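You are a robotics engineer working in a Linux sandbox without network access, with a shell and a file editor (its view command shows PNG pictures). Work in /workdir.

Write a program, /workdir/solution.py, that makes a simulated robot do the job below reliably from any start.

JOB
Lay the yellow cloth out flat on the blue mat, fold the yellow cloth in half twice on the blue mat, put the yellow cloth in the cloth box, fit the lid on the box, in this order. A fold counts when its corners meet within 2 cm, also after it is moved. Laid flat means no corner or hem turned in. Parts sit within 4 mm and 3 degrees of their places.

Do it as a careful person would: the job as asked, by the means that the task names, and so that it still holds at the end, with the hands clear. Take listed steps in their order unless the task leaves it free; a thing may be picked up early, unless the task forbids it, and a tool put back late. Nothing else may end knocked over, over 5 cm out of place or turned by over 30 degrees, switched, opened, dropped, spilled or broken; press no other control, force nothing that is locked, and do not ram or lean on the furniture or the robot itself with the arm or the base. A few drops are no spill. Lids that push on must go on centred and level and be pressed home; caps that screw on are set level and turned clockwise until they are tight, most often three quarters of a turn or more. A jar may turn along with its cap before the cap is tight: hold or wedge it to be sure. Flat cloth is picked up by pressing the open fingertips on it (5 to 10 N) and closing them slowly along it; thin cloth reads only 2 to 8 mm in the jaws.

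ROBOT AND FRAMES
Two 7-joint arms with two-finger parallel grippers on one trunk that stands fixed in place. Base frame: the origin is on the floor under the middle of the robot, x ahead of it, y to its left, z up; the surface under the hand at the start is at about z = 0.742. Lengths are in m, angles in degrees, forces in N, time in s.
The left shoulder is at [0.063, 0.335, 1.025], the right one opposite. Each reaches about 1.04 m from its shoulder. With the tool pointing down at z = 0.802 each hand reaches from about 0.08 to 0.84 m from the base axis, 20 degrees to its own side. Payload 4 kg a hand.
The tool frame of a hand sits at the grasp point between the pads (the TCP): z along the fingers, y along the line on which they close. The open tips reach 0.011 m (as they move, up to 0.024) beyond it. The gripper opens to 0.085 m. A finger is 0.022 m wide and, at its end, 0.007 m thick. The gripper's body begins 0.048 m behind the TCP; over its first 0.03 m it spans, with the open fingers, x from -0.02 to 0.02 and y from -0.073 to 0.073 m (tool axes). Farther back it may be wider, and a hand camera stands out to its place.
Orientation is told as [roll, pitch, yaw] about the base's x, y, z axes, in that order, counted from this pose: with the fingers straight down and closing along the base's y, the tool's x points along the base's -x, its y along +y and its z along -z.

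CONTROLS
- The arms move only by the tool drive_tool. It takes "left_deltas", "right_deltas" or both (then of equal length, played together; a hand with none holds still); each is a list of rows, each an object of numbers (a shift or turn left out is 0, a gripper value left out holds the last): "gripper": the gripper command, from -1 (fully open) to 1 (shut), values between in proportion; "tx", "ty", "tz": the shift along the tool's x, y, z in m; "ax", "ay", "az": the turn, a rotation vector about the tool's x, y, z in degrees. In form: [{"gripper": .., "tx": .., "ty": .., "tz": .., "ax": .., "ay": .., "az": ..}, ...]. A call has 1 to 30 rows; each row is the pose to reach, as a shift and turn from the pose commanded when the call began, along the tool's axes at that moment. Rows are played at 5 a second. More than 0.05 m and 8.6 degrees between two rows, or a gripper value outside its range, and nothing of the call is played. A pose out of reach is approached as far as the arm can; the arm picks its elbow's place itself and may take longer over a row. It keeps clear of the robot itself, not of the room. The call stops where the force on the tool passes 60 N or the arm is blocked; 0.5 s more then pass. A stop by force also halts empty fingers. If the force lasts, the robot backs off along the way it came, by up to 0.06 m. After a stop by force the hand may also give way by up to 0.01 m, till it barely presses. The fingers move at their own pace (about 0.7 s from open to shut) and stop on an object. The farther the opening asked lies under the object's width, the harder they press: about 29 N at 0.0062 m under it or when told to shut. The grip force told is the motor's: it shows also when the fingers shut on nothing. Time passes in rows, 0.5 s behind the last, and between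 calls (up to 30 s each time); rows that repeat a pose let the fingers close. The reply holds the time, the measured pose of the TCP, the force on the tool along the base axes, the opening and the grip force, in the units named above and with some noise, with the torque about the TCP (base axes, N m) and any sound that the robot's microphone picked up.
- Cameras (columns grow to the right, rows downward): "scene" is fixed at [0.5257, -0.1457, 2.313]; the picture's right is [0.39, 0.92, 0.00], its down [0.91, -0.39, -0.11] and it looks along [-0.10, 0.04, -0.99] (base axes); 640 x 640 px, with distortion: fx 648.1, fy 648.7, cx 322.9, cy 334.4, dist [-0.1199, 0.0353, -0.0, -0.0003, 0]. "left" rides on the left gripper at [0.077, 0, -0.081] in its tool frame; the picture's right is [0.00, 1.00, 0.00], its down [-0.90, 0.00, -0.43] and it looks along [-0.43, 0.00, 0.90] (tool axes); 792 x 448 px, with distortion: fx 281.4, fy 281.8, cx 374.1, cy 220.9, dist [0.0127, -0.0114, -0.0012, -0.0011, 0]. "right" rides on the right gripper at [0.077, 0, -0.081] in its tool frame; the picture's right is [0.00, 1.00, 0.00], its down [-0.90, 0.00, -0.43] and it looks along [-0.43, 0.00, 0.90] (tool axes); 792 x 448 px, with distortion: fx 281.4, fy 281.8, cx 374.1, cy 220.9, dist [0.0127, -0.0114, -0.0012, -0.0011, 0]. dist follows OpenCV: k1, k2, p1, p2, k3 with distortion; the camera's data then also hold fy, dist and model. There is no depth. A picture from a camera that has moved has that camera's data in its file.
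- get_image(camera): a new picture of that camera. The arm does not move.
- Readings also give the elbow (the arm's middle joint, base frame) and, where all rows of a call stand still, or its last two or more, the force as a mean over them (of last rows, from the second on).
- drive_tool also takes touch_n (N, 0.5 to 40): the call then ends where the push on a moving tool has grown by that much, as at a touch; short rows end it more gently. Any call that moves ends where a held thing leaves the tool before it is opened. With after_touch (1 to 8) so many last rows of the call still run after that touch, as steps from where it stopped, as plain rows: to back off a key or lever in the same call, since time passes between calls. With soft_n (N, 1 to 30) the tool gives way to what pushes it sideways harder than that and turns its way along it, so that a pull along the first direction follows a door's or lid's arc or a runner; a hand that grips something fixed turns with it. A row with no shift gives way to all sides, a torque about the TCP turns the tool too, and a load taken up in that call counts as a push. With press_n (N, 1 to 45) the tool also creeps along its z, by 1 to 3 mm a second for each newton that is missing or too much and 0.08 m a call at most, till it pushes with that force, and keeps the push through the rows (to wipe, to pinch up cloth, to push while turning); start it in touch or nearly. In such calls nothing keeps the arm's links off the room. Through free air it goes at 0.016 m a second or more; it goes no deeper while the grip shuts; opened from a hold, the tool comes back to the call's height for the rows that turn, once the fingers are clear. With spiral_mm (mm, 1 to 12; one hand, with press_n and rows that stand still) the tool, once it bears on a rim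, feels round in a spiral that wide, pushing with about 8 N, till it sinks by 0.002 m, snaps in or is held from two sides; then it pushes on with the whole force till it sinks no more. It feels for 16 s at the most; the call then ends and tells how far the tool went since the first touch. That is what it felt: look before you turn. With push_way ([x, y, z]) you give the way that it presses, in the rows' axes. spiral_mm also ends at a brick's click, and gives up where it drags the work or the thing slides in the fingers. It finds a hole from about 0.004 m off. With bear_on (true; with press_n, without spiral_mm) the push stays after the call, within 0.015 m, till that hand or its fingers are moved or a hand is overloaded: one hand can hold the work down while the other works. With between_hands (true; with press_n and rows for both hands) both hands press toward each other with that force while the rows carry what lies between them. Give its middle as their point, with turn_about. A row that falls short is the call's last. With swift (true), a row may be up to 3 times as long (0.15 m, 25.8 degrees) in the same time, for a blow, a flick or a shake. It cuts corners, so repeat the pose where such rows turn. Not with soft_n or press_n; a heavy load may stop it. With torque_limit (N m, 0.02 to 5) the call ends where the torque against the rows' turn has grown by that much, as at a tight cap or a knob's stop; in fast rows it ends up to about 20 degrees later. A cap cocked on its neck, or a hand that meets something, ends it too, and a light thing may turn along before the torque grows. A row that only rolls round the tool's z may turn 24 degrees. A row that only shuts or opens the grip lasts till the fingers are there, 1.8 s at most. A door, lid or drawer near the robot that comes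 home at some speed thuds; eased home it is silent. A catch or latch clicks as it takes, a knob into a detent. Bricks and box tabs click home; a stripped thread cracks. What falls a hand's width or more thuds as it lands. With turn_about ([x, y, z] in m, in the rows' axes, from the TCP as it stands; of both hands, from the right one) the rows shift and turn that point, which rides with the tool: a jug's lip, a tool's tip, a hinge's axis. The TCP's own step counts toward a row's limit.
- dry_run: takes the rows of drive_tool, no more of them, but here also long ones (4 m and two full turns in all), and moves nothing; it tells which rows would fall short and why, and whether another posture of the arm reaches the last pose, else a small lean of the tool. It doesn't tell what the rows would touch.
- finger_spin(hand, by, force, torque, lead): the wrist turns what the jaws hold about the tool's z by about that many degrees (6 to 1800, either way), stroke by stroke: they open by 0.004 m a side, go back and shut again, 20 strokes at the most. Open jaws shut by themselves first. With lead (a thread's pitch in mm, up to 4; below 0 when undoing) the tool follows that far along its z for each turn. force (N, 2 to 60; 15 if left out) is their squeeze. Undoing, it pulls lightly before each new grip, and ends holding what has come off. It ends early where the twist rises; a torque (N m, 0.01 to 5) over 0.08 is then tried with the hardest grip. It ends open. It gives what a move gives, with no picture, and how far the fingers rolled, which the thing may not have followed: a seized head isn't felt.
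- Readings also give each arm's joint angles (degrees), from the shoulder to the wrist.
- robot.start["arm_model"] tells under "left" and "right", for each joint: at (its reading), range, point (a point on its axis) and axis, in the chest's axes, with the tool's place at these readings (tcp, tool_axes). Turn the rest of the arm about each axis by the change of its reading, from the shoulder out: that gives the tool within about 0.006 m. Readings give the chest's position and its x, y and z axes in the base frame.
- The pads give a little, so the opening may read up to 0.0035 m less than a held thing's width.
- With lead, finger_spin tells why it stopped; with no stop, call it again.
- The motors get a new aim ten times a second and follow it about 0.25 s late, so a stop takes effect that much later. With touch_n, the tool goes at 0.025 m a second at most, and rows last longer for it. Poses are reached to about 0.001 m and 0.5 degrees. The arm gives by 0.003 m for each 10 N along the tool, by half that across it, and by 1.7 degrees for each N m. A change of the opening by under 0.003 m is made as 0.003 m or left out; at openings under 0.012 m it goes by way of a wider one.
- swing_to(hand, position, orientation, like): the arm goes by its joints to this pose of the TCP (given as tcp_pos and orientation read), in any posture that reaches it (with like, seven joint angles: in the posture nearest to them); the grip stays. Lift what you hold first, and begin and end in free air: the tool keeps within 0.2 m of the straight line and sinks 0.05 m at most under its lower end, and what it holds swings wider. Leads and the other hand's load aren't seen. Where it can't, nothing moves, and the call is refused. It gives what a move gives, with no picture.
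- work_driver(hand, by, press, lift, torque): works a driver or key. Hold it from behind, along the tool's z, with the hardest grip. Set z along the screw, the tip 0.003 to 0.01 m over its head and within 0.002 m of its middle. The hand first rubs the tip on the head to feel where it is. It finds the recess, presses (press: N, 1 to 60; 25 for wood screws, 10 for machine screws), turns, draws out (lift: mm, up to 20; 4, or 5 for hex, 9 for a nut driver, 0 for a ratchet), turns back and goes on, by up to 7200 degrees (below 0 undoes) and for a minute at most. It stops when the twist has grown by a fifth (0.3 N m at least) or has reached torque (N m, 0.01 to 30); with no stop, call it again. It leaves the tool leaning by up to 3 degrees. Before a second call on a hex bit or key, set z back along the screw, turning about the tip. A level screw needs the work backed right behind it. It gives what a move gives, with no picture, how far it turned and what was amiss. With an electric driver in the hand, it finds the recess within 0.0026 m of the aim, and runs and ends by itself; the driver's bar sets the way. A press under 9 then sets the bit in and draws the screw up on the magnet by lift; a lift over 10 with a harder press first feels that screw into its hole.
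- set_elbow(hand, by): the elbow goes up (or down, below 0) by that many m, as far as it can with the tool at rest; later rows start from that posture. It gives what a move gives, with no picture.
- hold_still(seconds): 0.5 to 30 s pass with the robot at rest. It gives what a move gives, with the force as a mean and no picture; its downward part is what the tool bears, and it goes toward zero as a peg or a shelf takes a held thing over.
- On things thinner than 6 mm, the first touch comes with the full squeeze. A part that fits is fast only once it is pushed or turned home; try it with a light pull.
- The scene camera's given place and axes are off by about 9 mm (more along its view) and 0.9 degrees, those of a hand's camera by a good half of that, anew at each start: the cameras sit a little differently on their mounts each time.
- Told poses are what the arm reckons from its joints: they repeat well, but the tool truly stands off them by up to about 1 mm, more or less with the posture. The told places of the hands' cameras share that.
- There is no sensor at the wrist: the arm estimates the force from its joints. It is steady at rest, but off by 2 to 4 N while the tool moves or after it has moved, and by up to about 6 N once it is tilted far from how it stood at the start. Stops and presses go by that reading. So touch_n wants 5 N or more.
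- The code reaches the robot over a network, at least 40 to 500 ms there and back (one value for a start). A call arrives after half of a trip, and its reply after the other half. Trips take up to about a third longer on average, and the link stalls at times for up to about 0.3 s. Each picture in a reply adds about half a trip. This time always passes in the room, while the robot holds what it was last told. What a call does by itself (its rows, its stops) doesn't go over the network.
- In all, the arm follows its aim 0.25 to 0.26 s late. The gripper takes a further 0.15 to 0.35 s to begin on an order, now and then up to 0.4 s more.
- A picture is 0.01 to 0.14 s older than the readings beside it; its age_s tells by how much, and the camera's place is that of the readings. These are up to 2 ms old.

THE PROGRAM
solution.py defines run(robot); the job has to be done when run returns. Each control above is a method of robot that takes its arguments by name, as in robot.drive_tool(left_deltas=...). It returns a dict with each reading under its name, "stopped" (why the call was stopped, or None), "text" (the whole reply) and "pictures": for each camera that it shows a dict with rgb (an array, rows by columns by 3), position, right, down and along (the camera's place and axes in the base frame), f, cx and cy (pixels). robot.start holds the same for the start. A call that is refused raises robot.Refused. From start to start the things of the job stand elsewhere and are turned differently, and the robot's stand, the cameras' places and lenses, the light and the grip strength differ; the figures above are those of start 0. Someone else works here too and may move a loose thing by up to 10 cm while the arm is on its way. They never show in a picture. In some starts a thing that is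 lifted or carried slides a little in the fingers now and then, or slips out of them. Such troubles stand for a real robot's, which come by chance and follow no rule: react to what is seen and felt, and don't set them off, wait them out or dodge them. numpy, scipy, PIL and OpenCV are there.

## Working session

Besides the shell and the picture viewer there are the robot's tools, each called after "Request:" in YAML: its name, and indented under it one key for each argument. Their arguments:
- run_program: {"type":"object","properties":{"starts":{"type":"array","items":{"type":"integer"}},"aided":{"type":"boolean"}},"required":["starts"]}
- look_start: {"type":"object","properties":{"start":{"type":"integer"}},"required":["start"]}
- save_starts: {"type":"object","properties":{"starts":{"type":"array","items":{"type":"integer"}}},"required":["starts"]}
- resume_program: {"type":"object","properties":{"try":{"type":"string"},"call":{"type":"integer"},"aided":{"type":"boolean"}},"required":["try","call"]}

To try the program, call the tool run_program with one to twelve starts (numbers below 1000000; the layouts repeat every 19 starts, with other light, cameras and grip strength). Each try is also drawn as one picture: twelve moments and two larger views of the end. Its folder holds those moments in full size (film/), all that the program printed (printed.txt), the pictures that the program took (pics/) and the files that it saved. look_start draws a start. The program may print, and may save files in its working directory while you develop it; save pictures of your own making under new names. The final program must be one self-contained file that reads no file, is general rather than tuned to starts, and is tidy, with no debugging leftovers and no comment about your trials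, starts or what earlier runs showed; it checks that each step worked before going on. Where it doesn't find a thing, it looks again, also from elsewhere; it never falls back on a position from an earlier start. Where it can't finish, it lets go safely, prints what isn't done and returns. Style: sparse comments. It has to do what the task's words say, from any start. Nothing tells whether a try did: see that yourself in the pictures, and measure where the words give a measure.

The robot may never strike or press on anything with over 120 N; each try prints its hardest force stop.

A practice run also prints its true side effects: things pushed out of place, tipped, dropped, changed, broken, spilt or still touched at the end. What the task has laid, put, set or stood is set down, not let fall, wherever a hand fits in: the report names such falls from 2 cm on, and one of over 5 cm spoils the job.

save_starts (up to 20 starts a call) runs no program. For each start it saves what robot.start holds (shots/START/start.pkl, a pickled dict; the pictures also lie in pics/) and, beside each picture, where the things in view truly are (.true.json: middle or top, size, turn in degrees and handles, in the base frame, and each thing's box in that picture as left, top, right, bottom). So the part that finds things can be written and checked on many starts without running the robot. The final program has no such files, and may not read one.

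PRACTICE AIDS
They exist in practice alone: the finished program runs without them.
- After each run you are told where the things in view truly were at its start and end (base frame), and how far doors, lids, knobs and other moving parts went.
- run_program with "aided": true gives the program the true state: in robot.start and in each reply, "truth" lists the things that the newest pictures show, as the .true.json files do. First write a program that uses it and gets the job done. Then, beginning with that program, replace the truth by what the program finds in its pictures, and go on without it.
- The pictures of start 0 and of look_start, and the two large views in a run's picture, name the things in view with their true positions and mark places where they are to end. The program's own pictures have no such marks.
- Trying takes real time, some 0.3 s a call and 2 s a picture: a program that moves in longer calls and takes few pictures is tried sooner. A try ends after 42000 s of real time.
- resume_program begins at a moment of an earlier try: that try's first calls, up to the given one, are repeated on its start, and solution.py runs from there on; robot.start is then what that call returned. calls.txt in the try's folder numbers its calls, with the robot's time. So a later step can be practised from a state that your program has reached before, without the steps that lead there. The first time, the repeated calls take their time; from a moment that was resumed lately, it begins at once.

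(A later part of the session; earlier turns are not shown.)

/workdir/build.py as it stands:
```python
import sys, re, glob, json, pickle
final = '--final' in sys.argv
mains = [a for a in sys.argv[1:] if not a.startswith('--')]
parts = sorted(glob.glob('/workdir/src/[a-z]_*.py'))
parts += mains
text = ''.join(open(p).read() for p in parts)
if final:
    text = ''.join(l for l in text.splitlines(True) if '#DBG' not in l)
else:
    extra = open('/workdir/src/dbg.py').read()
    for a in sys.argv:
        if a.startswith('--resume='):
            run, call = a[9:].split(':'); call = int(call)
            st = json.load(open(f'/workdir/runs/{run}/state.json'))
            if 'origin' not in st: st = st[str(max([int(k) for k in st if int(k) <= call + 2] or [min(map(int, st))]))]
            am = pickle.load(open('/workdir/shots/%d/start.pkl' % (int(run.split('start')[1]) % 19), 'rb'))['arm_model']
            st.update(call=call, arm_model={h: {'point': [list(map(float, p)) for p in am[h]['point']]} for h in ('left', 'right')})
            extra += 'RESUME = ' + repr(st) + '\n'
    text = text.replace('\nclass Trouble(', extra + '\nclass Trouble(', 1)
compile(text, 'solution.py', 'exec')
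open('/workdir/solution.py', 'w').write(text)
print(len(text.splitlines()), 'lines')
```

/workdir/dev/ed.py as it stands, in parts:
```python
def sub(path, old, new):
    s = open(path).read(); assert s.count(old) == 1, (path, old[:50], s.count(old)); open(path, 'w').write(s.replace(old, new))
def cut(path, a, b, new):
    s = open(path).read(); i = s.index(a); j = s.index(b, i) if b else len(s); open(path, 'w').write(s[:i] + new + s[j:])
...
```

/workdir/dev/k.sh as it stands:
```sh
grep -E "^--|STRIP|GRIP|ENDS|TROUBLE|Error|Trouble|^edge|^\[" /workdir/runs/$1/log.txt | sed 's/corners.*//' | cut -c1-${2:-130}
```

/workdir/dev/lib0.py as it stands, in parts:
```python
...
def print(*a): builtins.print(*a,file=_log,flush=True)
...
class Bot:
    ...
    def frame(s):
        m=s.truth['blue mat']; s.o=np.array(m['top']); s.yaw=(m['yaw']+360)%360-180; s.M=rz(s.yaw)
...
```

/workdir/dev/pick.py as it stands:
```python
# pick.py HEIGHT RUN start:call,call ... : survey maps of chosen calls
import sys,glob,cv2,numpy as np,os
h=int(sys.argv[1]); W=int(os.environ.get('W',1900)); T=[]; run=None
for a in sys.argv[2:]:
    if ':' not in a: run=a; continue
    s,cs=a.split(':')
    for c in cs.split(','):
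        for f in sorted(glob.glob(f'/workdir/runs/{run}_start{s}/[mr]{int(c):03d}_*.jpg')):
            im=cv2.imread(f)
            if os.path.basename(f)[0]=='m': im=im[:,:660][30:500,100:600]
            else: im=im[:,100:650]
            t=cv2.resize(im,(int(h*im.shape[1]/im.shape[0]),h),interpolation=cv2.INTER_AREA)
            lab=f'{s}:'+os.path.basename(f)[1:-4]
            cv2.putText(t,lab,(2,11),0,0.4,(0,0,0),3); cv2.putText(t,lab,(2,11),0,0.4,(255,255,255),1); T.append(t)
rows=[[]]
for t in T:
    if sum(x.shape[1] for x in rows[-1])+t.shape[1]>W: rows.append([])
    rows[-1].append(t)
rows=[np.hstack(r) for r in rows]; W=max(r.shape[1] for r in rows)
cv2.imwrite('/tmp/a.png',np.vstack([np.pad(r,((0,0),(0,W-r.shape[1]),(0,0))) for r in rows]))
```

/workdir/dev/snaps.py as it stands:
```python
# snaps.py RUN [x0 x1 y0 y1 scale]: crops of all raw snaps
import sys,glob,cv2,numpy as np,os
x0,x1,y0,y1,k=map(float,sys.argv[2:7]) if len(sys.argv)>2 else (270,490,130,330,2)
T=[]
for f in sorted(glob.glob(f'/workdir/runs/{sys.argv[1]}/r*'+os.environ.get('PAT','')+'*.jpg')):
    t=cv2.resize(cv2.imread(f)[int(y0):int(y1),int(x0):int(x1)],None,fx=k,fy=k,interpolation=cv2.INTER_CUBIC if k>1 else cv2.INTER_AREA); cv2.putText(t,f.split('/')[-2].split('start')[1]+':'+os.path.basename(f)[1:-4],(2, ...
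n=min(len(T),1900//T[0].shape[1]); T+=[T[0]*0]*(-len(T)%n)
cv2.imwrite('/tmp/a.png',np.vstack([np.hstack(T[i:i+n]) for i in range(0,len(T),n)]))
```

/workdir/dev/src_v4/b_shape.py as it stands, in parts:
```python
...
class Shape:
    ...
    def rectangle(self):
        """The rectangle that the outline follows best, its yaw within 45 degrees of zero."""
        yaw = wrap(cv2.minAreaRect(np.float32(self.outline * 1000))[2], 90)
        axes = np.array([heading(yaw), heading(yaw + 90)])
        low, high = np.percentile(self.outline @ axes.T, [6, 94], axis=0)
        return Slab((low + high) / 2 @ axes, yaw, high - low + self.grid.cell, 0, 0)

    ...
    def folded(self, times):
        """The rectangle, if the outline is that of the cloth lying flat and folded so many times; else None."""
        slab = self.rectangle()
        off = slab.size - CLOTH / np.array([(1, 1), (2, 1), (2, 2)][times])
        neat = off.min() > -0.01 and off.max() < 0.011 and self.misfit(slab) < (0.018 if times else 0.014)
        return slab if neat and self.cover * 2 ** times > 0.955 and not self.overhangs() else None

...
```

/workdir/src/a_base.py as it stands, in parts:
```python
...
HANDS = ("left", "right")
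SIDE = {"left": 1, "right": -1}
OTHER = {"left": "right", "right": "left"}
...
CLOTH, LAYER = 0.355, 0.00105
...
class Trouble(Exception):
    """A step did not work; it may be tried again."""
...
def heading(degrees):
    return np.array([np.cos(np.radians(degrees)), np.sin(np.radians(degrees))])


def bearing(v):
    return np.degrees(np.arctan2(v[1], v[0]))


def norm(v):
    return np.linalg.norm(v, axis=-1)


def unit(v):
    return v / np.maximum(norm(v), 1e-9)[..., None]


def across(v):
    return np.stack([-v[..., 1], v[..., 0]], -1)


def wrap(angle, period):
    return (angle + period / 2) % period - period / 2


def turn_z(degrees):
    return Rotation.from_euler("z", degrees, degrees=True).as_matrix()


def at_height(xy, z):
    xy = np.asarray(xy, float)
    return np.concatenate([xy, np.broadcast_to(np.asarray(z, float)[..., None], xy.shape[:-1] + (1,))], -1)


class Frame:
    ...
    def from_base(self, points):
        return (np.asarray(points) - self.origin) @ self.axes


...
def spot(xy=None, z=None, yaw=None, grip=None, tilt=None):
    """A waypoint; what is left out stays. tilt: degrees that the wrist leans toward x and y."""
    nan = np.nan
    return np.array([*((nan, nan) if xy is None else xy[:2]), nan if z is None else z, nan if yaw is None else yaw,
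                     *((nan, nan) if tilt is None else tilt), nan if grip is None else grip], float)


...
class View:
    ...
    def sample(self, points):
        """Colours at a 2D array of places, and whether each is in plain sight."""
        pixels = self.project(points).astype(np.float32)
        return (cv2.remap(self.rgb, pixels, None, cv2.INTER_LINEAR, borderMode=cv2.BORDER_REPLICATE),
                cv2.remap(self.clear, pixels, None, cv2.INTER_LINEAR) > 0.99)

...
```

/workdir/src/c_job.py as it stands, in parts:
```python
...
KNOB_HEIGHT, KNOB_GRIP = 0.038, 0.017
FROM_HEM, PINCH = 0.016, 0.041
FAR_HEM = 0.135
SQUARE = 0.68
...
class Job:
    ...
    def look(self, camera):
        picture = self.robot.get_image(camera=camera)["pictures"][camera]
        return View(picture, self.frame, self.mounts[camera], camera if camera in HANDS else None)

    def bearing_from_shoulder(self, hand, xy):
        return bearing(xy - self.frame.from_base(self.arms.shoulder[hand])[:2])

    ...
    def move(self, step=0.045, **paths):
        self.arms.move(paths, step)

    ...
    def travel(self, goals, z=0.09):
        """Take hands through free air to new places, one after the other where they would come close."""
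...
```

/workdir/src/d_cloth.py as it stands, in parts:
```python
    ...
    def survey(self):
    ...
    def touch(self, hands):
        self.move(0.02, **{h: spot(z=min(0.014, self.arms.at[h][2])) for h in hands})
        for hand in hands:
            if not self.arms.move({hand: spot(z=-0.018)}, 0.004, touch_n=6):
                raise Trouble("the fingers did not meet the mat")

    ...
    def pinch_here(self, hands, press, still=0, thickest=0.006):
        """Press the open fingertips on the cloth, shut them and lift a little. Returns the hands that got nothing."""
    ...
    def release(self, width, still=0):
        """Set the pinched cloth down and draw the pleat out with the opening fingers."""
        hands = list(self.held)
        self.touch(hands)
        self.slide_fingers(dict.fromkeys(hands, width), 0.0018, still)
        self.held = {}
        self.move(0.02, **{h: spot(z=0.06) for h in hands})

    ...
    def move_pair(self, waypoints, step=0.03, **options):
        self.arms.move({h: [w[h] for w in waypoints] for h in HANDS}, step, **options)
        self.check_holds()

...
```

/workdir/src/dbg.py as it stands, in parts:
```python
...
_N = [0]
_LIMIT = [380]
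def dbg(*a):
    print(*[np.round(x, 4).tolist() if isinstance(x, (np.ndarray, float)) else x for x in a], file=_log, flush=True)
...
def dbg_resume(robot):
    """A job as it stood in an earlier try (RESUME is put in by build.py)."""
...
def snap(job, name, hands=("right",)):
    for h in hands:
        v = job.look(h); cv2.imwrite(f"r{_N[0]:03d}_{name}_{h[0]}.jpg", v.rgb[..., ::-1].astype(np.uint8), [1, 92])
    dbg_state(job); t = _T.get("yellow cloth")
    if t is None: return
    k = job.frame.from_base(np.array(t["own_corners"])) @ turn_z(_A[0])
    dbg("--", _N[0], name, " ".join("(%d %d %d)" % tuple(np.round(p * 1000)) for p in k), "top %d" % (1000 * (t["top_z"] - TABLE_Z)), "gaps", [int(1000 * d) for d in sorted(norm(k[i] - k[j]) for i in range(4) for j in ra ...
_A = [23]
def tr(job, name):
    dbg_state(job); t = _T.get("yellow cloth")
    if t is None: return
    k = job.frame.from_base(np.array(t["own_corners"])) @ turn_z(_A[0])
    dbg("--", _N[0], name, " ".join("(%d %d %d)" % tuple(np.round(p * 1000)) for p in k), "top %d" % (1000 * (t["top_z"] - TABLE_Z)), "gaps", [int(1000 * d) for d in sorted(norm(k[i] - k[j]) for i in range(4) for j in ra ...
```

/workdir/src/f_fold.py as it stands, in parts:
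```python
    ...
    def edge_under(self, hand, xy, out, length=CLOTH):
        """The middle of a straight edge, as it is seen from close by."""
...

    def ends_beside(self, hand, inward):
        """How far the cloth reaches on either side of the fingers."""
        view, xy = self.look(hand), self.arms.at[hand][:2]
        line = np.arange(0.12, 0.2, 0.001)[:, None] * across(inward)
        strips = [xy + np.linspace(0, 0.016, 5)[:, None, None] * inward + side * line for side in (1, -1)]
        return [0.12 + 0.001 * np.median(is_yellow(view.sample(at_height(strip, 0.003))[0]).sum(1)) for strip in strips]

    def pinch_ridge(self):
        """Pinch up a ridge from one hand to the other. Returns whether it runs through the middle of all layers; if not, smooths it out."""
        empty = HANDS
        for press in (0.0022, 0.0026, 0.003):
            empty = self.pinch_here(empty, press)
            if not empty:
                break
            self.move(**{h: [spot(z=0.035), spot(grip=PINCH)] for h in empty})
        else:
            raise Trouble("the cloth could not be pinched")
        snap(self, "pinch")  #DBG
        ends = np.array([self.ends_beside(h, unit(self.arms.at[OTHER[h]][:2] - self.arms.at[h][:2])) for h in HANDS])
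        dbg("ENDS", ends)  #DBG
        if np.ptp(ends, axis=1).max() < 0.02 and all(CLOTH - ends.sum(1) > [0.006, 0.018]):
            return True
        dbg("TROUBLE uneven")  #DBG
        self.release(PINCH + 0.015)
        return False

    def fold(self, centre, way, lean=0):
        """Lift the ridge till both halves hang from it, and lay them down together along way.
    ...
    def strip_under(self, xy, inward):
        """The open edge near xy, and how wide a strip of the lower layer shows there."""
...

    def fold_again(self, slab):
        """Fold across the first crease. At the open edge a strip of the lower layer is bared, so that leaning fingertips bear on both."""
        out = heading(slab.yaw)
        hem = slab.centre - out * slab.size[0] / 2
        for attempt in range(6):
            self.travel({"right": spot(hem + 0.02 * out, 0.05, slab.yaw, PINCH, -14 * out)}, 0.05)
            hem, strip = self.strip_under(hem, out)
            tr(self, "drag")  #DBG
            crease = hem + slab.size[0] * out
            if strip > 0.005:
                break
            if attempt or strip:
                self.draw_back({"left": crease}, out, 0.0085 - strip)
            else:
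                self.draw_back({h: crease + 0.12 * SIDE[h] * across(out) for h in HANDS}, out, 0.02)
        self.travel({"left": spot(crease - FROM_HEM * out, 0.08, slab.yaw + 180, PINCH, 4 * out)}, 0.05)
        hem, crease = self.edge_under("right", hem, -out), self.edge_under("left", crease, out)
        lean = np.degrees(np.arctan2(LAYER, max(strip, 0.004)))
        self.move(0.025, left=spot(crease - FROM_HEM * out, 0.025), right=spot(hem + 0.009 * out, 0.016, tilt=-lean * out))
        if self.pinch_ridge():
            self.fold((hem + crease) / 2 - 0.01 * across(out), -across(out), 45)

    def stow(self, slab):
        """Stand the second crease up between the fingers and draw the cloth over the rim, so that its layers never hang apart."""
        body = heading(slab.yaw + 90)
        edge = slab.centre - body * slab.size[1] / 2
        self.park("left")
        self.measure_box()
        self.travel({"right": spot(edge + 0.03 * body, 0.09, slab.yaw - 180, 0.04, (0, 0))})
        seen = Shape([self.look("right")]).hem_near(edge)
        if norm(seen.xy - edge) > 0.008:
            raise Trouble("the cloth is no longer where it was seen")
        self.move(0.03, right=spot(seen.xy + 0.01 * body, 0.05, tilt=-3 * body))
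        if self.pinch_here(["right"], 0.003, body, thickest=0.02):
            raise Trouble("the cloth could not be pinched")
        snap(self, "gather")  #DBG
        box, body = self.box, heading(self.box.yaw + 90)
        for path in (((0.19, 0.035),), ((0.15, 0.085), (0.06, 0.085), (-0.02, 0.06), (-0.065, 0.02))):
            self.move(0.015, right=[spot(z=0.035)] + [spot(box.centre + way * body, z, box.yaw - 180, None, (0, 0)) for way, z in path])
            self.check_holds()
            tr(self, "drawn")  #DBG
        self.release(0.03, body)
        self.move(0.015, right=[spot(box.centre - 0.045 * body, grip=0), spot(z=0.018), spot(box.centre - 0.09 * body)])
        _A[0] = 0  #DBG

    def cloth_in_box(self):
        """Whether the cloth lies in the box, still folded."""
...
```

```bash
cd /workdir && cp -r src dev/src_v5 && cat > dev/x22.py <<'E'

def run(robot):
    job = self = dbg_resume(robot); arms = job.arms; _LIMIT[0] = _N[0] + 60
    try:
        at = arms.at["right"]; yaw = wrap(at[3], 360); out = heading(yaw); _A[0] = yaw
        arms.at["right"][3] = yaw
        hem, strip = self.strip_under(at[:2] - 0.02 * out, out)
        crease = hem + 0.18 * out
        self.travel({"left": spot(crease - FROM_HEM * out, 0.08, yaw + 180, PINCH, 4 * out)}, 0.05)
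        hem, crease = self.edge_under("right", hem, -out), self.edge_under("left", crease, out)
        self.move(0.025, left=spot(crease - FROM_HEM * out, 0.025), right=spot(hem + (strip - 0.0125) * out, 0.016, tilt=2 * out))
        self.pinch_here(HANDS, 0.0022)
        snap(self, "pinch")
        dbg("ENDS", np.array([self.ends_beside(h, unit(self.arms.at[OTHER[h]][:2] - self.arms.at[h][:2])) for h in HANDS]))
        self.move_pair([{h: spot(z=0.035) for h in HANDS}], 0.01)
        snap(self, "up", HANDS)
        dbg("ENDS", np.array([self.ends_beside(h, unit(self.arms.at[OTHER[h]][:2] - self.arms.at[h][:2])) for h in HANDS]))
        self.fold((hem + crease) / 2 - 0.01 * across(out), -across(out), 45)
        job.survey(); tr(job, "end")
    except Exception:
        dbg(_tb.format_exc()); print(_tb.format_exc()[-60:])
E
python3 build.py dev/x22.py --resume=054_start5:154
```

```text
1527 lines
```

Request:
resume_program:
  try: "054_start5"
  call: 154
  aided: true

```text
start 5: the program ran to its end; ended at 322 s after 25 calls; force stops 0; side effects: none; picture: runs/055_start5/film.png
truly, at the start (base frame, m): yellow cloth middle [0.586, 0.03, 0.761], its own corners [[0.542, 0.056, 0.743], [0.5, -0.036, 0.754], [0.602, -0.052, 0.743], [0.661, 0.177, 0.743]], 33% lying open; blue mat top [0.526, 0.081, 0.742], turned -173.0 degrees; cloth box top [0.521, -0.266, 0.746], turned -83.0 degrees; box lid middle [0.477, 0.416, 0.761], turned -56.0 degrees; cloth box middle [0.521, -0.266, 0.764], turned -83.0 degrees
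truly, at the end (base frame, m): yellow cloth middle [0.494, 0.126, 0.747], its own corners [[0.376, 0.152, 0.75], [0.395, 0.159, 0.743], [0.378, 0.158, 0.743], [0.376, 0.155, 0.751]], 26% lying open; blue mat top [0.526, 0.081, 0.742], turned -173.0 degrees; cloth box top [0.521, -0.266, 0.746], turned -83.0 degrees; box lid middle [0.394, 0.5, 0.761], turned -84.0 degrees; cloth box middle [0.521, -0.266, 0.764], turned -83.0 degrees
```

```bash
cd /workdir; bash dev/k.sh 055_start5 200; python3 dev/snaps.py 055_start5 150 620 60 380 1
```

```text
STRIP [12, 10, 10] [9, 9, 9, 10, 10, 10, 10, 10, 11, 11, 11] 11
edge right [0.0002, 0.1786, -0.1804]
edge left [-0.0059, 0.1825, -0.1862]
GRIP 0 l:2.1/26 r:1.5/26
-- 165 pinch (-92 228 6) (-89 -94 4) (-96 -94 4) (-97 224 9) top 38 gaps [6, 7]
ENDS [[0.162, 0.175], [0.167, 0.147]]
-- 170 up (-93 220 6) (-93 -88 4) (-99 -88 4) (-98 217 9) top 57 gaps [5, 7]
ENDS [[0.159, 0.168], [0.159, 0.156]]
-- 174 hang (-94 230 38) (-75 190 27) (-89 204 24) (-94 234 34) top 203 gaps [5, 20, 29, 31, 45, 48]
[179] survey cover 0.262 rect 0.183x0.184 yaw 25 misfit 0.008 
-- 179 end (-91 138 8) (-71 134 1) (-86 142 1) (-90 140 9) top 25 gaps [21, 21]
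```

View /tmp/a.png

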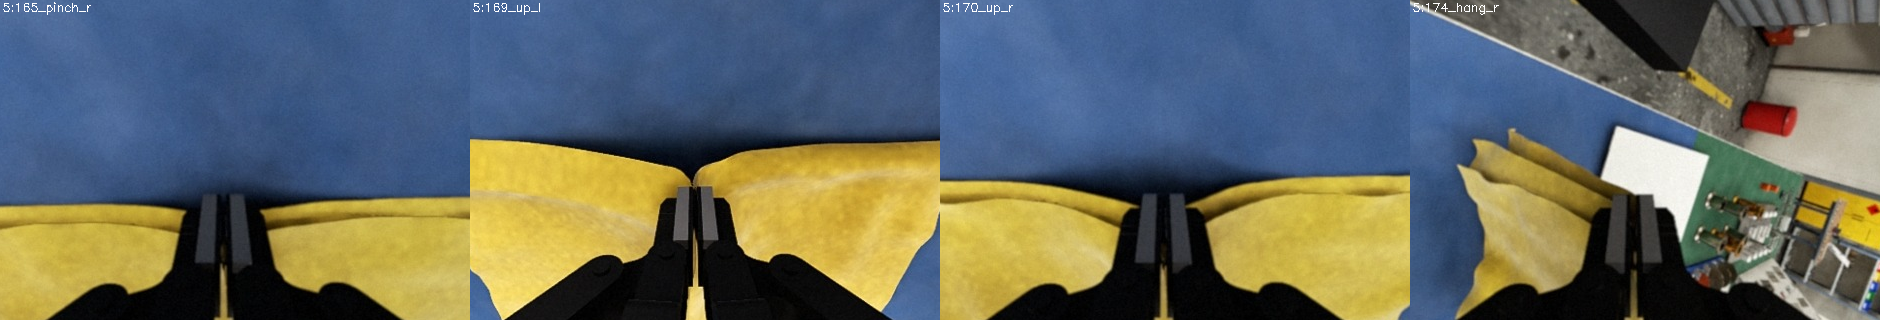

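```bash
cd /workdir && cat dev/f2.py; python3 dev/f2.py 054 3 7 12; python3 dev/f2.py 049 12;  PAT=zz; python3 dev/pick.py 470 055 5:179 054 3:335 7:246 12:190
```

```text
# f2.py RUN starts: the first tries of each second fold
import sys,glob,cv2,numpy as np,os,re
T=[]
for s in sys.argv[2:]:
    d=f'/workdir/runs/{sys.argv[1]}_start{s}'; n=-99; o=[]
    for l in open(d+'/log.txt'):
        if l.startswith('STEP'): n=0 if 'second' in l else -99
        m=re.match(r'-- (\d+) (bare|pinch) (.*) top',l)
        if l.startswith('GRIP'): g=l[7:].strip()
        if m and n>=0:
            k=np.array([list(map(int,x.split())) for x in re.findall(r'\((.*?)\)',m[3])])
            if m[2]=='bare': k0=k; n+=1
            elif n<=int(os.environ.get('N',2)): print(s,m[1],n,' '.join('(%d %d %d)%+d'%(*a,b[1]-a[1]) for a,b in zip(k0,k)),g)
            if n==1:
                t=cv2.resize(cv2.imread(glob.glob(d+f'/r{int(m[1]):03d}_*')[0])[150:320,270:480],None,fx=1.45,fy=1.45,interpolation=cv2.INTER_CUBIC); cv2.putText(t,f'{s}:{m[1]}',(2,11),0,0.4,(255,255,255),1); T.append(t)
T=T[:len(T)//2*2][:12]
cv2.imwrite('/tmp/a.png',np.vstack([np.hstack(T[0::2]),np.hstack(T[1::2])]))Traceback (most recent call last):
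  File "/workdir/dev/f2.py", line 13, in <module>
    elif n<=int(os.environ.get('N',2)): print(s,m[1],n,' '.join('(%d %d %d)%+d'%(*a,b[1]-a[1]) for a,b in zip(k0,k)),g)
                                                                                                              ^^
NameError: name 'k0' is not defined. Did you mean: 'k'?
Traceback (most recent call last):
  File "/workdir/dev/f2.py", line 17, in <module>
    cv2.imwrite('/tmp/a.png',np.vstack([np.hstack(T[0::2]),np.hstack(T[1::2])]))
                                        ~~~~~~~~~^^^^^^^^^
ValueError: need at least one array to concatenate
```

View /tmp/a.png

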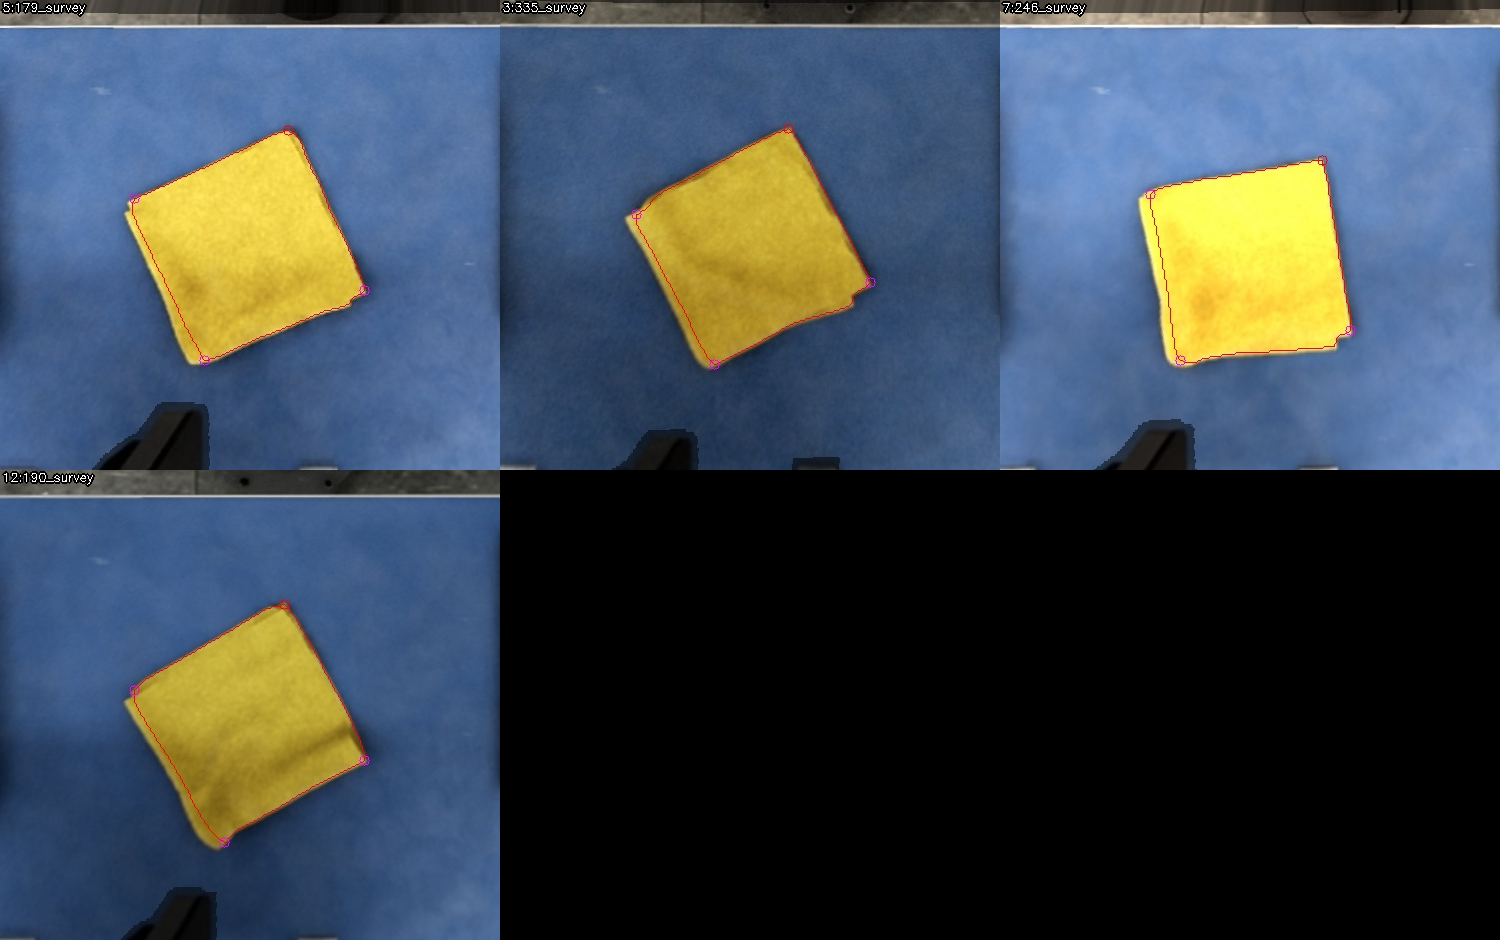

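```bash
cd /workdir && cat > dev/f2.py <<'E'
# f2.py RUN [starts]: true corners through each second fold and stow, relative to their mean, layers from bottom to top
import sys,glob,numpy as np,re
def rot(a): a=np.radians(a); return np.array([[np.cos(a),-np.sin(a),0],[np.sin(a),np.cos(a),0],[0,0,1]])
gap=lambda k:max(np.linalg.norm(a-b) for a in k for b in k)
ds=[f'/workdir/runs/{sys.argv[1]}_start{s}' for s in sys.argv[2:]] or sorted(glob.glob(f'/workdir/runs/{sys.argv[1]}_*'))
for d in ds:
    L=open(d+'/log.txt').read().split('\n'); o=[]
    for i,l in enumerate(L):
        m=re.match(r'\[(\d+)\] (survey|boxed) cover (\S+) rect (\S+)x(\S+) yaw (\S+) misfit (\S+)',l)
        if m and 'TRUE' in L[i+1] and float(m[7])<0.03 and float(m[4])<0.2:
            k=np.array(eval(re.search(r'\[\[.*\]\]',L[i+1])[0]))@rot(float(m[6]))*1000
            if gap(k)<60:
                order=np.argsort(k[:,2],kind='stable'); c=k.mean(0)
                o.append(f"[{m[1]}]{'Q' if m[2]=='survey' else 'BOX'} "+' '.join('%d(%d %d %d)'%(j,*np.round(k[j]-c)[:2],k[j,2]) for j in order)+' G%d'%gap(k)+('\n   ' if m[2]=='boxed' else ''))
            elif float(m[3])>0.45:
                pairs=sorted(((np.linalg.norm(k[a]-k[b]),a,b) for a in range(4) for b in range(a)))[:2]
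                o.append(f"[{m[1]}]H "+' '.join('%d-%d(%d %d %d)'%(a,b,*np.round(k[a]-k[b])) for _,a,b in sorted(pairs,key=lambda p:k[p[1],1])))
    if o: print(d.split('start')[1],' '.join(o).rstrip())
E
python3 dev/f2.py 054; python3 dev/f2.py 049; python3 dev/f2.py 055; for s in 3 7 12 5 10 16; do echo == $s;  grep -E "^--.*drag|STRIP" runs/054_start$s/log.txt | cut -c1-100 | head -8; done
```

```text
10 [145]H 2-1(7 -1 0) 3-0(4 1 -1)
12 [154]H 1-0(-14 3 1) 3-2(13 -5 -9) [190]Q 0(-2 7 1) 1(-4 -11 1) 2(3 4 10) 3(2 0 10) G19 [211]BOX 0(2 13 5) 1(-2 -7 5) 2(-6 -10 9) 3(6 4 15) G24
16 [188]H 3-0(6 0 0) 2-1(7 0 -5) [364]H 1-0(-7 3 0) 3-2(-2 -7 -1)
3 [301]H 3-2(5 4 0) 1-0(-9 -5 1) [335]Q 0(-6 3 1) 2(7 -1 1) 3(7 4 2) 1(-7 -6 4) G17 [356]BOX 0(-3 5 5) 2(3 2 5) 3(5 5 5) 1(-5 -13 8) G20
5 [145]H 2-1(13 1 -1) 3-0(10 0 -4)
6 [356]H 3-2(-5 13 9) 1-0(4 1 0)
7 [205]H 3-2(-6 6 6) 1-0(5 -3 0) [246]Q 3(7 -6 1) 2(5 2 2) 1(-7 3 3) 0(-4 1 4) G16 [267]BOX 3(5 0 5) 2(3 5 7) 0(-4 -9 8) 1(-4 3 9) G15
12 [128]H 1-0(-7 -2 0) 3-2(12 0 -2) [181]Q 0(-3 1 1) 1(4 -2 1) 3(1 2 2) 2(-2 0 6) G7 [203]BOX 1(-8 -3 5) 0(-4 3 6) 3(4 4 6) 2(8 -4 12) G17
5 [179]Q 1(13 -5 1) 2(-2 4 1) 0(-7 -1 8) 3(-5 2 9) G21
== 3
STRIP [4, 2, 2] [] 0
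-- 303 drag (-94 244 1) (-104 239 2) (-106 -114 1) (-100 -110 1) top 15 gaps [7, 10]
STRIP [19, 18, 17] [3] 1
-- 310 drag (-84 242 1) (-86 235 3) (-87 -113 1) (-90 -109 2) top 17 gaps [4, 7]
STRIP [1, 0, 0] [6, 6, 6, 7, 10, 8, 6, 5, 5, 5, 5] 14
-- 316 drag (-84 242 1) (-86 234 3) (-88 -111 2) (-90 -109 2) top 14 gaps [3, 8]
== 7
STRIP [1, 1, 1] [] 0
-- 207 drag (-104 235 1) (-100 232 1) (-103 -125 1) (-108 -119 7) top 14 gaps [5, 10]
STRIP [18, 17, 17] [3, 3, 3, 4] 3
-- 214 drag (-84 234 3) (-89 231 3) (-91 -125 1) (-88 -116 9) top 19 gaps [6, 12]
STRIP [1, 1, 0] [3, 3, 3, 3] 3
-- 220 drag (-84 233 2) (-89 231 3) (-91 -125 1) (-88 -116 9) top 13 gaps [5, 12]
STRIP [0, 0, 0] [6, 6, 7, 7, 7, 9, 12, 8, 7, 7, 7, 7] 11
-- 226 drag (-85 229 3) (-89 231 3) (-91 -125 1) (-89 -115 9) top 14 gaps [5, 12]
== 12
STRIP [1, 0, 0] [] 0
-- 156 drag (-78 -120 2) (-93 -116 3) (-99 236 17) (-85 230 8) top 17 gaps [14, 17]
STRIP [16, 15, 14] [3, 3] 0
-- 164 drag (-70 -120 2) (-76 -113 3) (-77 242 6) (-81 228 8) top 16 gaps [9, 14]
STRIP [2, 0, -1] [5, 5, 6, 7, 8, 8, 10, 10, 12, 15, 11, 11] 13
-- 170 drag (-70 -120 2) (-76 -109 4) (-78 238 6) (-81 228 8) top 17 gaps [10, 13]
== 5
STRIP [1, 1, 3] [] 1
-- 147 drag (-108 241 10) (-108 -113 2) (-94 -112 1) (-99 241 6) top 15 gaps [10, 13]
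STRIP [11, 10, 9] [9, 9, 9, 10, 10, 10, 11, 10, 10, 11, 11] 13
-- 154 drag (-89 242 5) (-87 -110 4) (-94 -111 4) (-97 239 9) top 16 gaps [6, 9]
== 10
STRIP [3, 3, 4] [] 1
-- 147 drag (-109 234 2) (-113 -123 1) (-106 -123 1) (-105 235 1) top 15 gaps [4, 7]
STRIP [12, 14, 15] [5, 5, 4, 4, 4, 4, 4, 4, 3, 3, 3, 3] 17
-- 154 drag (-91 234 2) (-95 -121 1) (-104 -120 1) (-89 236 1) top 17 gaps [2, 9]
STRIP [-1, 0, 2] [6, 6, 6, 6, 6, 7, 8, 6, 6, 6, 5, 6] 15
-- 160 drag (-91 232 2) (-95 -121 1) (-104 -120 1) (-89 236 1) top 16 gaps [4, 9]
== 16
STRIP [2, 1, 3] [] 0
-- 190 drag (-101 -113 1) (-99 243 6) (-92 244 1) (-96 -113 1) top 15 gaps [5, 9]
STRIP [19, 18, 22] [2] 0
-- 198 drag (-83 -114 2) (-77 241 7) (-82 243 1) (-82 -113 1) top 17 gaps [1, 7]
STRIP [-1, -1, 1] [7, 7, 7, 8, 11, 8, 7, 6, 6, 6, 7, 5] 14
-- 204 drag (-82 -112 2) (-78 238 6) (-82 243 1) (-82 -113 1) top 12 gaps [1, 8]
STRIP [0, 0, 3] [6, 6, 5, 5, 6, 5, 3, 2] 10
-- 366 drag (-88 -115 2) (-95 -113 2) (-95 243 4) (-97 237 3) top 16 gaps [6, 7]
```

```bash
cd /workdir && cat dev/ed.py && python3 - <<'E'
import sys; sys.path.insert(0,'dev'); from ed import *
sub(C,"FROM_HEM, PINCH = 0.016, 0.041","FROM_HEM, PINCH = 0.016, 0.041\nOFF_MIDDLE, STRIP = 0.016, 0.008")
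sub(F,"np.arange(0.12, 0.2, 0.001)","np.arange(0.12, 0.21, 0.001)")
sub(F,"np.linspace(0, 0.016, 5)","np.linspace(0.012, 0.028, 5)")
cut(F,"    def pinch_ridge(self):","    def stow(self, slab):",'''    def pinch_ridge(self, off_middle=0.0):
        """Pinch up a ridge from one hand to the other. Returns whether it runs where it should; if not, smooths it out."""
        empty = HANDS
        for press in (0.0022, 0.0026, 0.003):
            empty = self.pinch_here(empty, press)
            if not empty:
                break
            self.move(**{h: [spot(z=0.035), spot(grip=PINCH)] for h in empty})
        else:
            raise Trouble("the cloth could not be pinched")
        snap(self, "pinch")  #DBG
        ends = {h: self.ends_beside(h, unit(self.arms.at[OTHER[h]][:2] - self.arms.at[h][:2])) for h in HANDS}
        dbg("ENDS", np.array(list(ends.values())))  #DBG
        if all(abs(SIDE[h] * (a - b) - 2 * off_middle) < 0.02 and a + b < CLOTH - 0.006 for h, (a, b) in ends.items()):
            return True
        dbg("TROUBLE uneven")  #DBG
        self.release(PINCH + 0.015)
        return False

    def fold(self, centre, way, off_middle=0.0, lean=0):
        """Lift the ridge till both halves hang from it, and lay them down together along way.

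        lean: of the right hand. It eases the bend under the fingers, which would shift the layers against each other."""
        start = dict(self.arms.at)
        span = start["left"][:2] - start["right"][:2]
        turn = wrap(bearing(across(way)) - bearing(span), 360)

        def at(ahead, z, grip=None, share=1.0):
            return {h: spot(centre + ahead * way + SIDE[h] * (norm(span) / 2 + 0.001) * across(way), z, s[3] + turn, grip,
                            turn_z(turn)[:2, :2] @ s[4:6] + (h == "right") * share * lean * way) for h, s in start.items()}

        path = np.array([(-0.16, 0.185), (-0.16, 0.17), (-0.12, 0.148), (-0.03, 0.08), (0.02, 0.035), (0.065, 0.012)])
        path[:3] += [-off_middle, off_middle]
        self.move_pair([{h: spot(z=path[0, 1]) for h in HANDS}, at(*path[0])], 0.02)
        snap(self, "hang")  #DBG
        self.move_pair([at(*point) for point in path[1:]], 0.015)
        tr(self, "laid")  #DBG
        self.held = {}
        ends = [at(0.077, 0.012 + lean / 8000, 0.03, 0.8), at(0.092, 0.012, 0.06, 0), at(0.115, 0.012, None, 0), at(0.115, 0.07, None, 0)]
        self.move(0.01, **{h: [end[h] for end in ends] for h in HANDS})

    def fold_once(self, slab):
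        """Halve the cloth, its upper half a little short, and leave it askew, so that the arms pass each other at the second fold."""
        outs = {h: heading(slab.yaw + 90 * SIDE[h]) for h in HANDS}
        edges = {h: slab.centre + out * slab.size[1] / 2 for h, out in outs.items()}
        self.travel({h: spot(edges[h] - FROM_HEM * outs[h], 0.09, slab.yaw + 90 * SIDE[h], PINCH, (0, 0)) for h in HANDS})
        self.move(**{h: spot(self.edge_under(h, edges[h], outs[h]) - FROM_HEM * outs[h] - OFF_MIDDLE * heading(slab.yaw), 0.04) for h in HANDS})
        if self.pinch_ridge(OFF_MIDDLE):
            centre = np.array([max(-0.025, self.frame.from_base([0.445, 0, 0])[0]), self.middle + 0.015])
            way = heading(np.clip(self.bearing_from_shoulder("left", centre + [0.005, 0.135]) + 40, 10, 35))
            _A[0] = bearing(way)  #DBG
            self.fold(centre, way, OFF_MIDDLE)
            self.match_hems(centre - 0.107 * way, way)

    def strip_under(self, hand, xy, inward):
        """The lower hem near xy, and how wide a strip of the lower layer shows there."""
        offsets = np.arange(-0.03, 0.065, 0.0005)
        places = xy + np.linspace(-0.04, 0.04, 120)[:, None, None] * across(inward) + offsets[:, None] * inward
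        red = self.look(hand).sample(at_height(places, 0.001))[0][..., 0].reshape(12, 10, -1).mean(1)
        red /= np.percentile(red, 85, axis=1, keepdims=True) + 1
        edges = offsets[np.argmax(red > 0.65, 1)]
        if abs(np.median(edges)) > 0.025:
            raise Trouble("the cloth is no longer where it was seen")
        shadow = cv2.morphologyEx(red, cv2.MORPH_BLACKHAT, np.ones((1, 9))) * (abs(offsets - edges[:, None] - 0.02) < 0.0185)
        strips = (offsets[shadow.argmax(1)] - edges)[shadow.max(1) > 0.04]
        dbg("STRIP", np.round(edges[::5] * 1000).astype(int), np.round(strips * 1000).astype(int), int(100 * np.median(shadow.max(1))))  #DBG
        return xy + np.median(edges) * inward, np.median(strips) if len(strips) > 3 else 0.0

    def match_hems(self, hem, inward):
        """Draw the upper hem toward the lower one, till only a narrow strip of the lower layer shows."""
        seen = {h: (hem + 0.125 * SIDE[h] * across(inward), 0.024) for h in HANDS}
        self.travel({h: spot(xy + 0.035 * inward, 0.05, SIDE[h] * max(SIDE[h] * bearing(inward), SIDE[h] * self.bearing_from_shoulder(h, xy)), 0, (0, 0))
                     for h, (xy, _) in seen.items()}, 0.05)
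        seen = {h: self.strip_under(h, xy, inward) for h, (xy, _) in seen.items()}
        self.move(0.02, **{h: spot(xy + (strip + 0.018) * inward, 0.02) for h, (xy, strip) in seen.items()})
        self.touch(HANDS)
        self.move(**{h: spot(z=self.arms.at[h][2] - 0.0008) for h in HANDS})
        for _ in range(6):
            seen = {h: self.strip_under(h, xy, inward) for h, (xy, _) in seen.items()}
            tr(self, "drag")  #DBG
            pulls = {h: (strip - STRIP) * inward for h, (_, strip) in seen.items() if strip > STRIP + 0.001}
            if not pulls:
                break
            self.move(0.004, **{h: [spot(self.arms.at[h][:2] - pull), spot()] for h, pull in pulls.items()})
        self.move(0.01, **{h: spot(z=0.04) for h in HANDS})

''')
E
cat dev/ed.py >/dev/null; python3 - <<'E'
import sys; sys.path.insert(0,'/workdir/dev'); from ed import *
sub(F,"    def stow(self, slab):",'''    def fold_again(self, slab):
        """Fold across the first crease. At the open edge only the strip of the lower layer is pinched; the upper layer rides on it."""
        out = heading(slab.yaw)
        hem, crease = (slab.centre + side * out * slab.size[0] / 2 for side in (-1, 1))
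        self.travel({"right": spot(hem + 0.02 * out, 0.06, slab.yaw, PINCH, (0, 0)),
                     "left": spot(crease - FROM_HEM * out, 0.08, slab.yaw + 180, PINCH, 4 * out)}, 0.06)
        hem, strip = self.strip_under("right", self.edge_under("right", hem, -out), out)
        crease = self.edge_under("left", crease, out)
        self.move(0.025, left=spot(crease - FROM_HEM * out, 0.025), right=spot(hem + (np.clip(strip, 0.005, 0.01) - 0.0125) * out, 0.016, tilt=2 * out))
        if self.pinch_ridge():
            self.fold((hem + crease) / 2 - 0.01 * across(out), -across(out), lean=45)

    def stow(self, slab):''')
E
cat > dev/x23.py <<'E'

def run(robot):
    job = self = dbg_resume(robot); arms = job.arms; _LIMIT[0] = _N[0] + 120
    try:
        for n in range(3):
            shape = job.survey(); slab = shape.rectangle(); _A[0] = slab.yaw; tr(job, "seen")
            n = int(round(-np.log2(shape.cover))); dbg("STEP", n, bool(shape.folded(n)))
            (job.fold_once, job.fold_again, job.stow)[n](slab)
            if n == 2:
                dbg(job.cloth_in_box()); break
    except Exception:
        dbg(_tb.format_exc()); print(_tb.format_exc()[-60:])
E
grep -c "def stow" src/f_fold.py; cat dev/mock.py | head -60; python3 build.py dev/x23.py --resume=054_start10:126
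```

```text
def sub(path, old, new):
    s = open(path).read(); assert s.count(old) == 1, (path, old[:50], s.count(old)); open(path, 'w').write(s.replace(old, new))
def cut(path, a, b, new):
    s = open(path).read(); i = s.index(a); j = s.index(b, i) if b else len(s); open(path, 'w').write(s[:i] + new + s[j:])
A, B, C, D, E, F, G, Z = ('/workdir/src/' + n + '.py' for n in 'a_base b_shape c_job d_cloth e_spread f_fold g_lid z_run'.split())
1
# smoke test with a kinematic robot and drawn pictures of a flat polygon
import sys; sys.path.insert(0,'/workdir/dev')
import off; from off import *
import pickle, traceback
class Refused(Exception): pass
class Mock:
    Refused=Refused
    def __init__(s,n):
        s.start=pickle.load(open(f'/workdir/shots/{n}/start.pkl','rb')); s.r=dict(s.start); s.calls=0
    def pose(s,h): return np.array(s.r[h+'_tcp_pos'],float),Rotation.from_euler('xyz',s.r[h+'_orientation'],degrees=True).as_matrix()@DOWN
    def put(s,h,p,R): s.r[h+'_tcp_pos']=p; s.r[h+'_orientation']=Rotation.from_matrix(R@DOWN).as_euler('xyz',degrees=True)
    def drive_tool(s,**k):
        s.calls+=1; s.r['stopped']=None; s.r['text']=''
        for h in HANDS:
            rows=k.get(h+'_deltas')
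            if not rows: continue
            assert len(rows)<=30
            p,R=s.pose(h); lp,lR=p,R
            for row in rows:
                v=np.array([row.get(x,0) for x in ('tx','ty','tz','ax','ay','az')]); assert np.isfinite(v).all()
                q,Q=p+R@v[:3],R@Rotation.from_rotvec(v[3:],degrees=True).as_matrix()
                if norm(q-lp)>0.05 or Rotation.from_matrix(lR.T@Q).magnitude()>np.radians(8.6): raise Refused('row too long')
                lp,lR=q,Q; s.put(h,q,Q)
                if 'gripper' in row: s.r[h+'_grip_width']=max(0.004,(1-row['gripper'])/2*OPEN)
                if 'touch_n' in k and (q+TIP*Q[:,2])[2]<TABLE_Z: s.r['stopped']='as was asked'; break
        return dict(s.r)
    def hold_still(s,**k): return dict(s.r)
    def swing_to(s,hand,position,orientation,like): s.r[hand+'_tcp_pos']=position; s.r[hand+'_orientation']=orientation; return dict(s.r)
    def get_image(s,camera):
        p,R=s.pose(camera); pic=dict(s.start['pictures'][camera])
        pic.update(position=p+R@[0.077,0,-0.081],right=R@[0,1,0],down=R@[-0.9026,0,-0.4305],along=R@[-0.4305,0,0.9026],dist=np.zeros(5))
        v=View(pic,s.job.frame,np.zeros(6)); u,w=np.meshgrid(np.arange(792),np.arange(448))
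        xy=v.land(np.stack([(u-v.centre[0])/v.focal[0],(w-v.centre[1])/v.focal[1],u*0+1],-1),0)
        m=np.zeros((1400,1400),np.uint8); cv2.fillPoly(m,[np.int32(s.poly*1000+700)],1)
        ins=cv2.remap(m,np.float32(xy*1000+700),None,cv2.INTER_NEAREST)>0
        pic['rgb']=np.where(ins[...,None],[200,170,40],[40,70,130]); return {'pictures':{camera:pic}}
def job(n=1,run='031_start1'):
    r=Mock(n); j=Job(r); r.job=j; fr,s=state(run); j.frame.origin,j.frame.axes=fr.origin,fr.axes
    j.lid=Slab(LID_PARK,0,LID,0.01,0.01); j.box=Slab(*s['box'],BOX,0.002,BOX_HEIGHT); j.measure_box=lambda:None
    for h in HANDS: j.arms.swing_home(h)
    return r,j
if __name__=='__main__':
    sq=lambda c,yaw,size: Slab(c,yaw,size,0,0).corners()
    for name,poly,f in (('spread',sq((-0.03,0.03),10,0.33),lambda j:j.spread(j.survey())),('spread2',sq((-0.03,0.03),40,(0.15,0.3)),lambda j:j.open_out(j.survey())),
        ('fetch',sq((-0.05,-0.34),0,0.18),lambda j:j.fetch(j.survey())),('f1',sq((-0.03,0.03),3,0.35),lambda j:j.fold_once(j.survey().folded(0))),
        ('f2',sq((-0.03,0.03),20,(0.178,0.35)),lambda j:j.fold_again(j.survey().folded(1))),('stow',sq((-0.03,0.03),20,0.178),lambda j:j.stow(j.survey().folded(2))),('w',sq((0,0),0,0.2),lambda j:j.withdraw())):
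        r,j=job(); r.poly=poly
        try: f(j); print(name,'ok',r.calls)
        except Trouble as t: print(name,'trouble',t,r.calls); j.let_go()
        except Exception: print(name); traceback.print_exc()
1525 lines
```

```bash
cd /workdir && python3 dev/mock.py 2>&1 | tail -12; python3 build.py dev/x23.py --resume=054_start10:126
```

```text
spread trouble the cloth does not lie flat 237
spread2 ok 50
fetch ok 9
f1 ok 15
f2 ok 14
stow ok 17
w ok 7
1525 lines
```

Request:
resume_program:
  try: "054_start10"
  call: 126
  aided: true

```text
start 10: the program ran to its end; ended at 289 s after 60 calls; force stops 0; side effects: none; picture: runs/056_start10/film.png
truly, at the start (base frame, m): yellow cloth middle [0.454, 0.008, 0.759], its own corners [[0.424, 0.048, 0.742], [0.358, -0.033, 0.751], [0.498, -0.059, 0.747], [0.517, 0.138, 0.746]], 31% lying open; blue mat top [0.461, -0.048, 0.742], turned -176.0 degrees; cloth box top [0.436, -0.394, 0.746], turned -86.0 degrees; box lid middle [0.404, 0.31, 0.761], turned -125.0 degrees; cloth box middle [0.436, -0.394, 0.764], turned -86.0 degrees
truly, at the end (base frame, m): yellow cloth middle [0.406, -0.013, 0.744], its own corners [[0.243, 0.157, 0.743], [0.258, -0.196, 0.743], [0.575, -0.183, 0.743], [0.559, 0.173, 0.749]], 91% lying open; blue mat top [0.461, -0.048, 0.742], turned -176.0 degrees; cloth box top [0.436, -0.394, 0.746], turned -86.0 degrees; box lid middle [0.355, 0.377, 0.761], turned -86.0 degrees; cloth box middle [0.436, -0.394, 0.764], turned -86.0 degrees
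```

```bash
cd /workdir; bash dev/k.sh 056_start10 130; python3 dev/f2.py 056
```

```text
[129] survey cover 1.007 rect 0.359x0.357 yaw 0 misfit 0.005 
-- 129 seen (-223 214 1) (-223 -141 1) (134 -139 1) (133 217 7) top 7 gaps []
edge left [0.0004, 0.1796, -0.1804]
edge right [0.001, 0.1788, -0.1793]
GRIP 0 l:1.9/36 r:1.9/37
-- 139 pinch (-206 216 1) (-207 -141 1) (117 -139 1) (114 217 7) top 30 gaps []
ENDS [[0.21, 0.148], [0.146, 0.177]]
TROUBLE uneven
[149] survey cover 0.920 rect 0.332x0.356 yaw 0 misfit 0.011 
-- 149 seen (-207 215 1) (-208 -136 1) (117 -138 1) (114 217 7) top 15 gaps []
edge left [0.001, 0.159, -0.167]
edge right [0.001, 0.167, -0.161]
GRIP 0 l:1.9/37 r:1.9/37
-- 159 pinch (-207 216 1) (-210 -141 1) (106 -143 1) (113 214 7) top 30 gaps []
ENDS [[0.21, 0.151], [0.148, 0.169]]
TROUBLE uneven
[169] survey cover 0.906 rect 0.324x0.357 yaw -1 misfit 0.009 
-- 169 seen (-213 210 1) (-207 -144 1) (110 -140 1) (107 216 7) top 22 gaps []
edge left [0.001, 0.1617, -0.1621]
edge right [0.0005, 0.1617, -0.1547]
GRIP 0 l:1.9/36 r:1.9/36
-- 179 pinch (-209 212 1) (-207 -144 1) (110 -140 1) (107 216 7) top 30 gaps []
ENDS [[0.21, 0.146], [0.142, 0.175]]
TROUBLE uneven
```

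```bash
cd /workdir && python3 - <<'E'
import sys; sys.path.insert(0,'dev'); from ed import *
cut(F,"    def ends_beside(","    def fold(self",'''    def pinch_ridge(self):
        """Pinch up a ridge from one hand to the other."""
        empty = HANDS
        for press in (0.0022, 0.0026, 0.003):
            empty = self.pinch_here(empty, press)
            if not empty:
                snap(self, "pinch")  #DBG
                return
            self.move(**{h: [spot(z=0.035), spot(grip=PINCH)] for h in empty})
        raise Trouble("the cloth could not be pinched")

''')
cut(F,"        if self.pinch_ridge(OFF_MIDDLE):","    def strip_under",'''        self.pinch_ridge()
        centre = np.array([max(-0.025, self.frame.from_base([0.445, 0, 0])[0]), self.middle + 0.015])
        way = heading(np.clip(self.bearing_from_shoulder("left", centre + [0.005, 0.135]) + 40, 10, 35))
        _A[0] = bearing(way)  #DBG
        self.fold(centre, way, OFF_MIDDLE)
        self.match_hems(centre - 0.107 * way, way)

''')
sub(F,'''        if self.pinch_ridge():
            self.fold(''','''        self.pinch_ridge()
        self.fold(''')
E
python3 build.py dev/x23.py --resume=054_start10:126
```

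```text
1510 lines
```

Request:
resume_program:
  try: "054_start10"
  call: 126
  aided: true

```text
start 10: the program ran to its end; ended at 342 s after 89 calls; force stops 0; side effects: none; picture: runs/057_start10/film.png
truly, at the start (base frame, m): yellow cloth middle [0.454, 0.008, 0.759], its own corners [[0.424, 0.048, 0.742], [0.358, -0.033, 0.751], [0.498, -0.059, 0.747], [0.517, 0.138, 0.746]], 31% lying open; blue mat top [0.461, -0.048, 0.742], turned -176.0 degrees; cloth box top [0.436, -0.394, 0.746], turned -86.0 degrees; box lid middle [0.404, 0.31, 0.761], turned -125.0 degrees; cloth box middle [0.436, -0.394, 0.764], turned -86.0 degrees
truly, at the end (base frame, m): yellow cloth middle [0.433, -0.404, 0.75], its own corners [[0.345, -0.33, 0.751], [0.358, -0.324, 0.747], [0.332, -0.33, 0.747], [0.331, -0.328, 0.747]], 26% lying open; blue mat top [0.461, -0.048, 0.742], turned -176.0 degrees; cloth box top [0.436, -0.394, 0.746], turned -86.0 degrees; box lid middle [0.355, 0.377, 0.761], turned -86.0 degrees; cloth box middle [0.436, -0.394, 0.764], turned -86.0 degrees; flanged steel tube middle [0.384, 0.6, 0.77], turned -86.0 degrees; short steel stub middle [0.304, 0.59, 0.758], turned -86.0 degrees; small copper blank middle [0.488, 0.588, 0.77], turned 4.0 degrees; flanged steel tube middle [0.309, 0.665, 0.77], turned -86.0 degrees; small copper blank middle [0.486, 0.632, 0.77], turned 4.0 degrees; bronze bellows middle [0.389, 0.675, 0.777], turned -86.0 degrees; large steel blank middle [0.483, 0.676, 0.777], turned 4.0 degrees
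```

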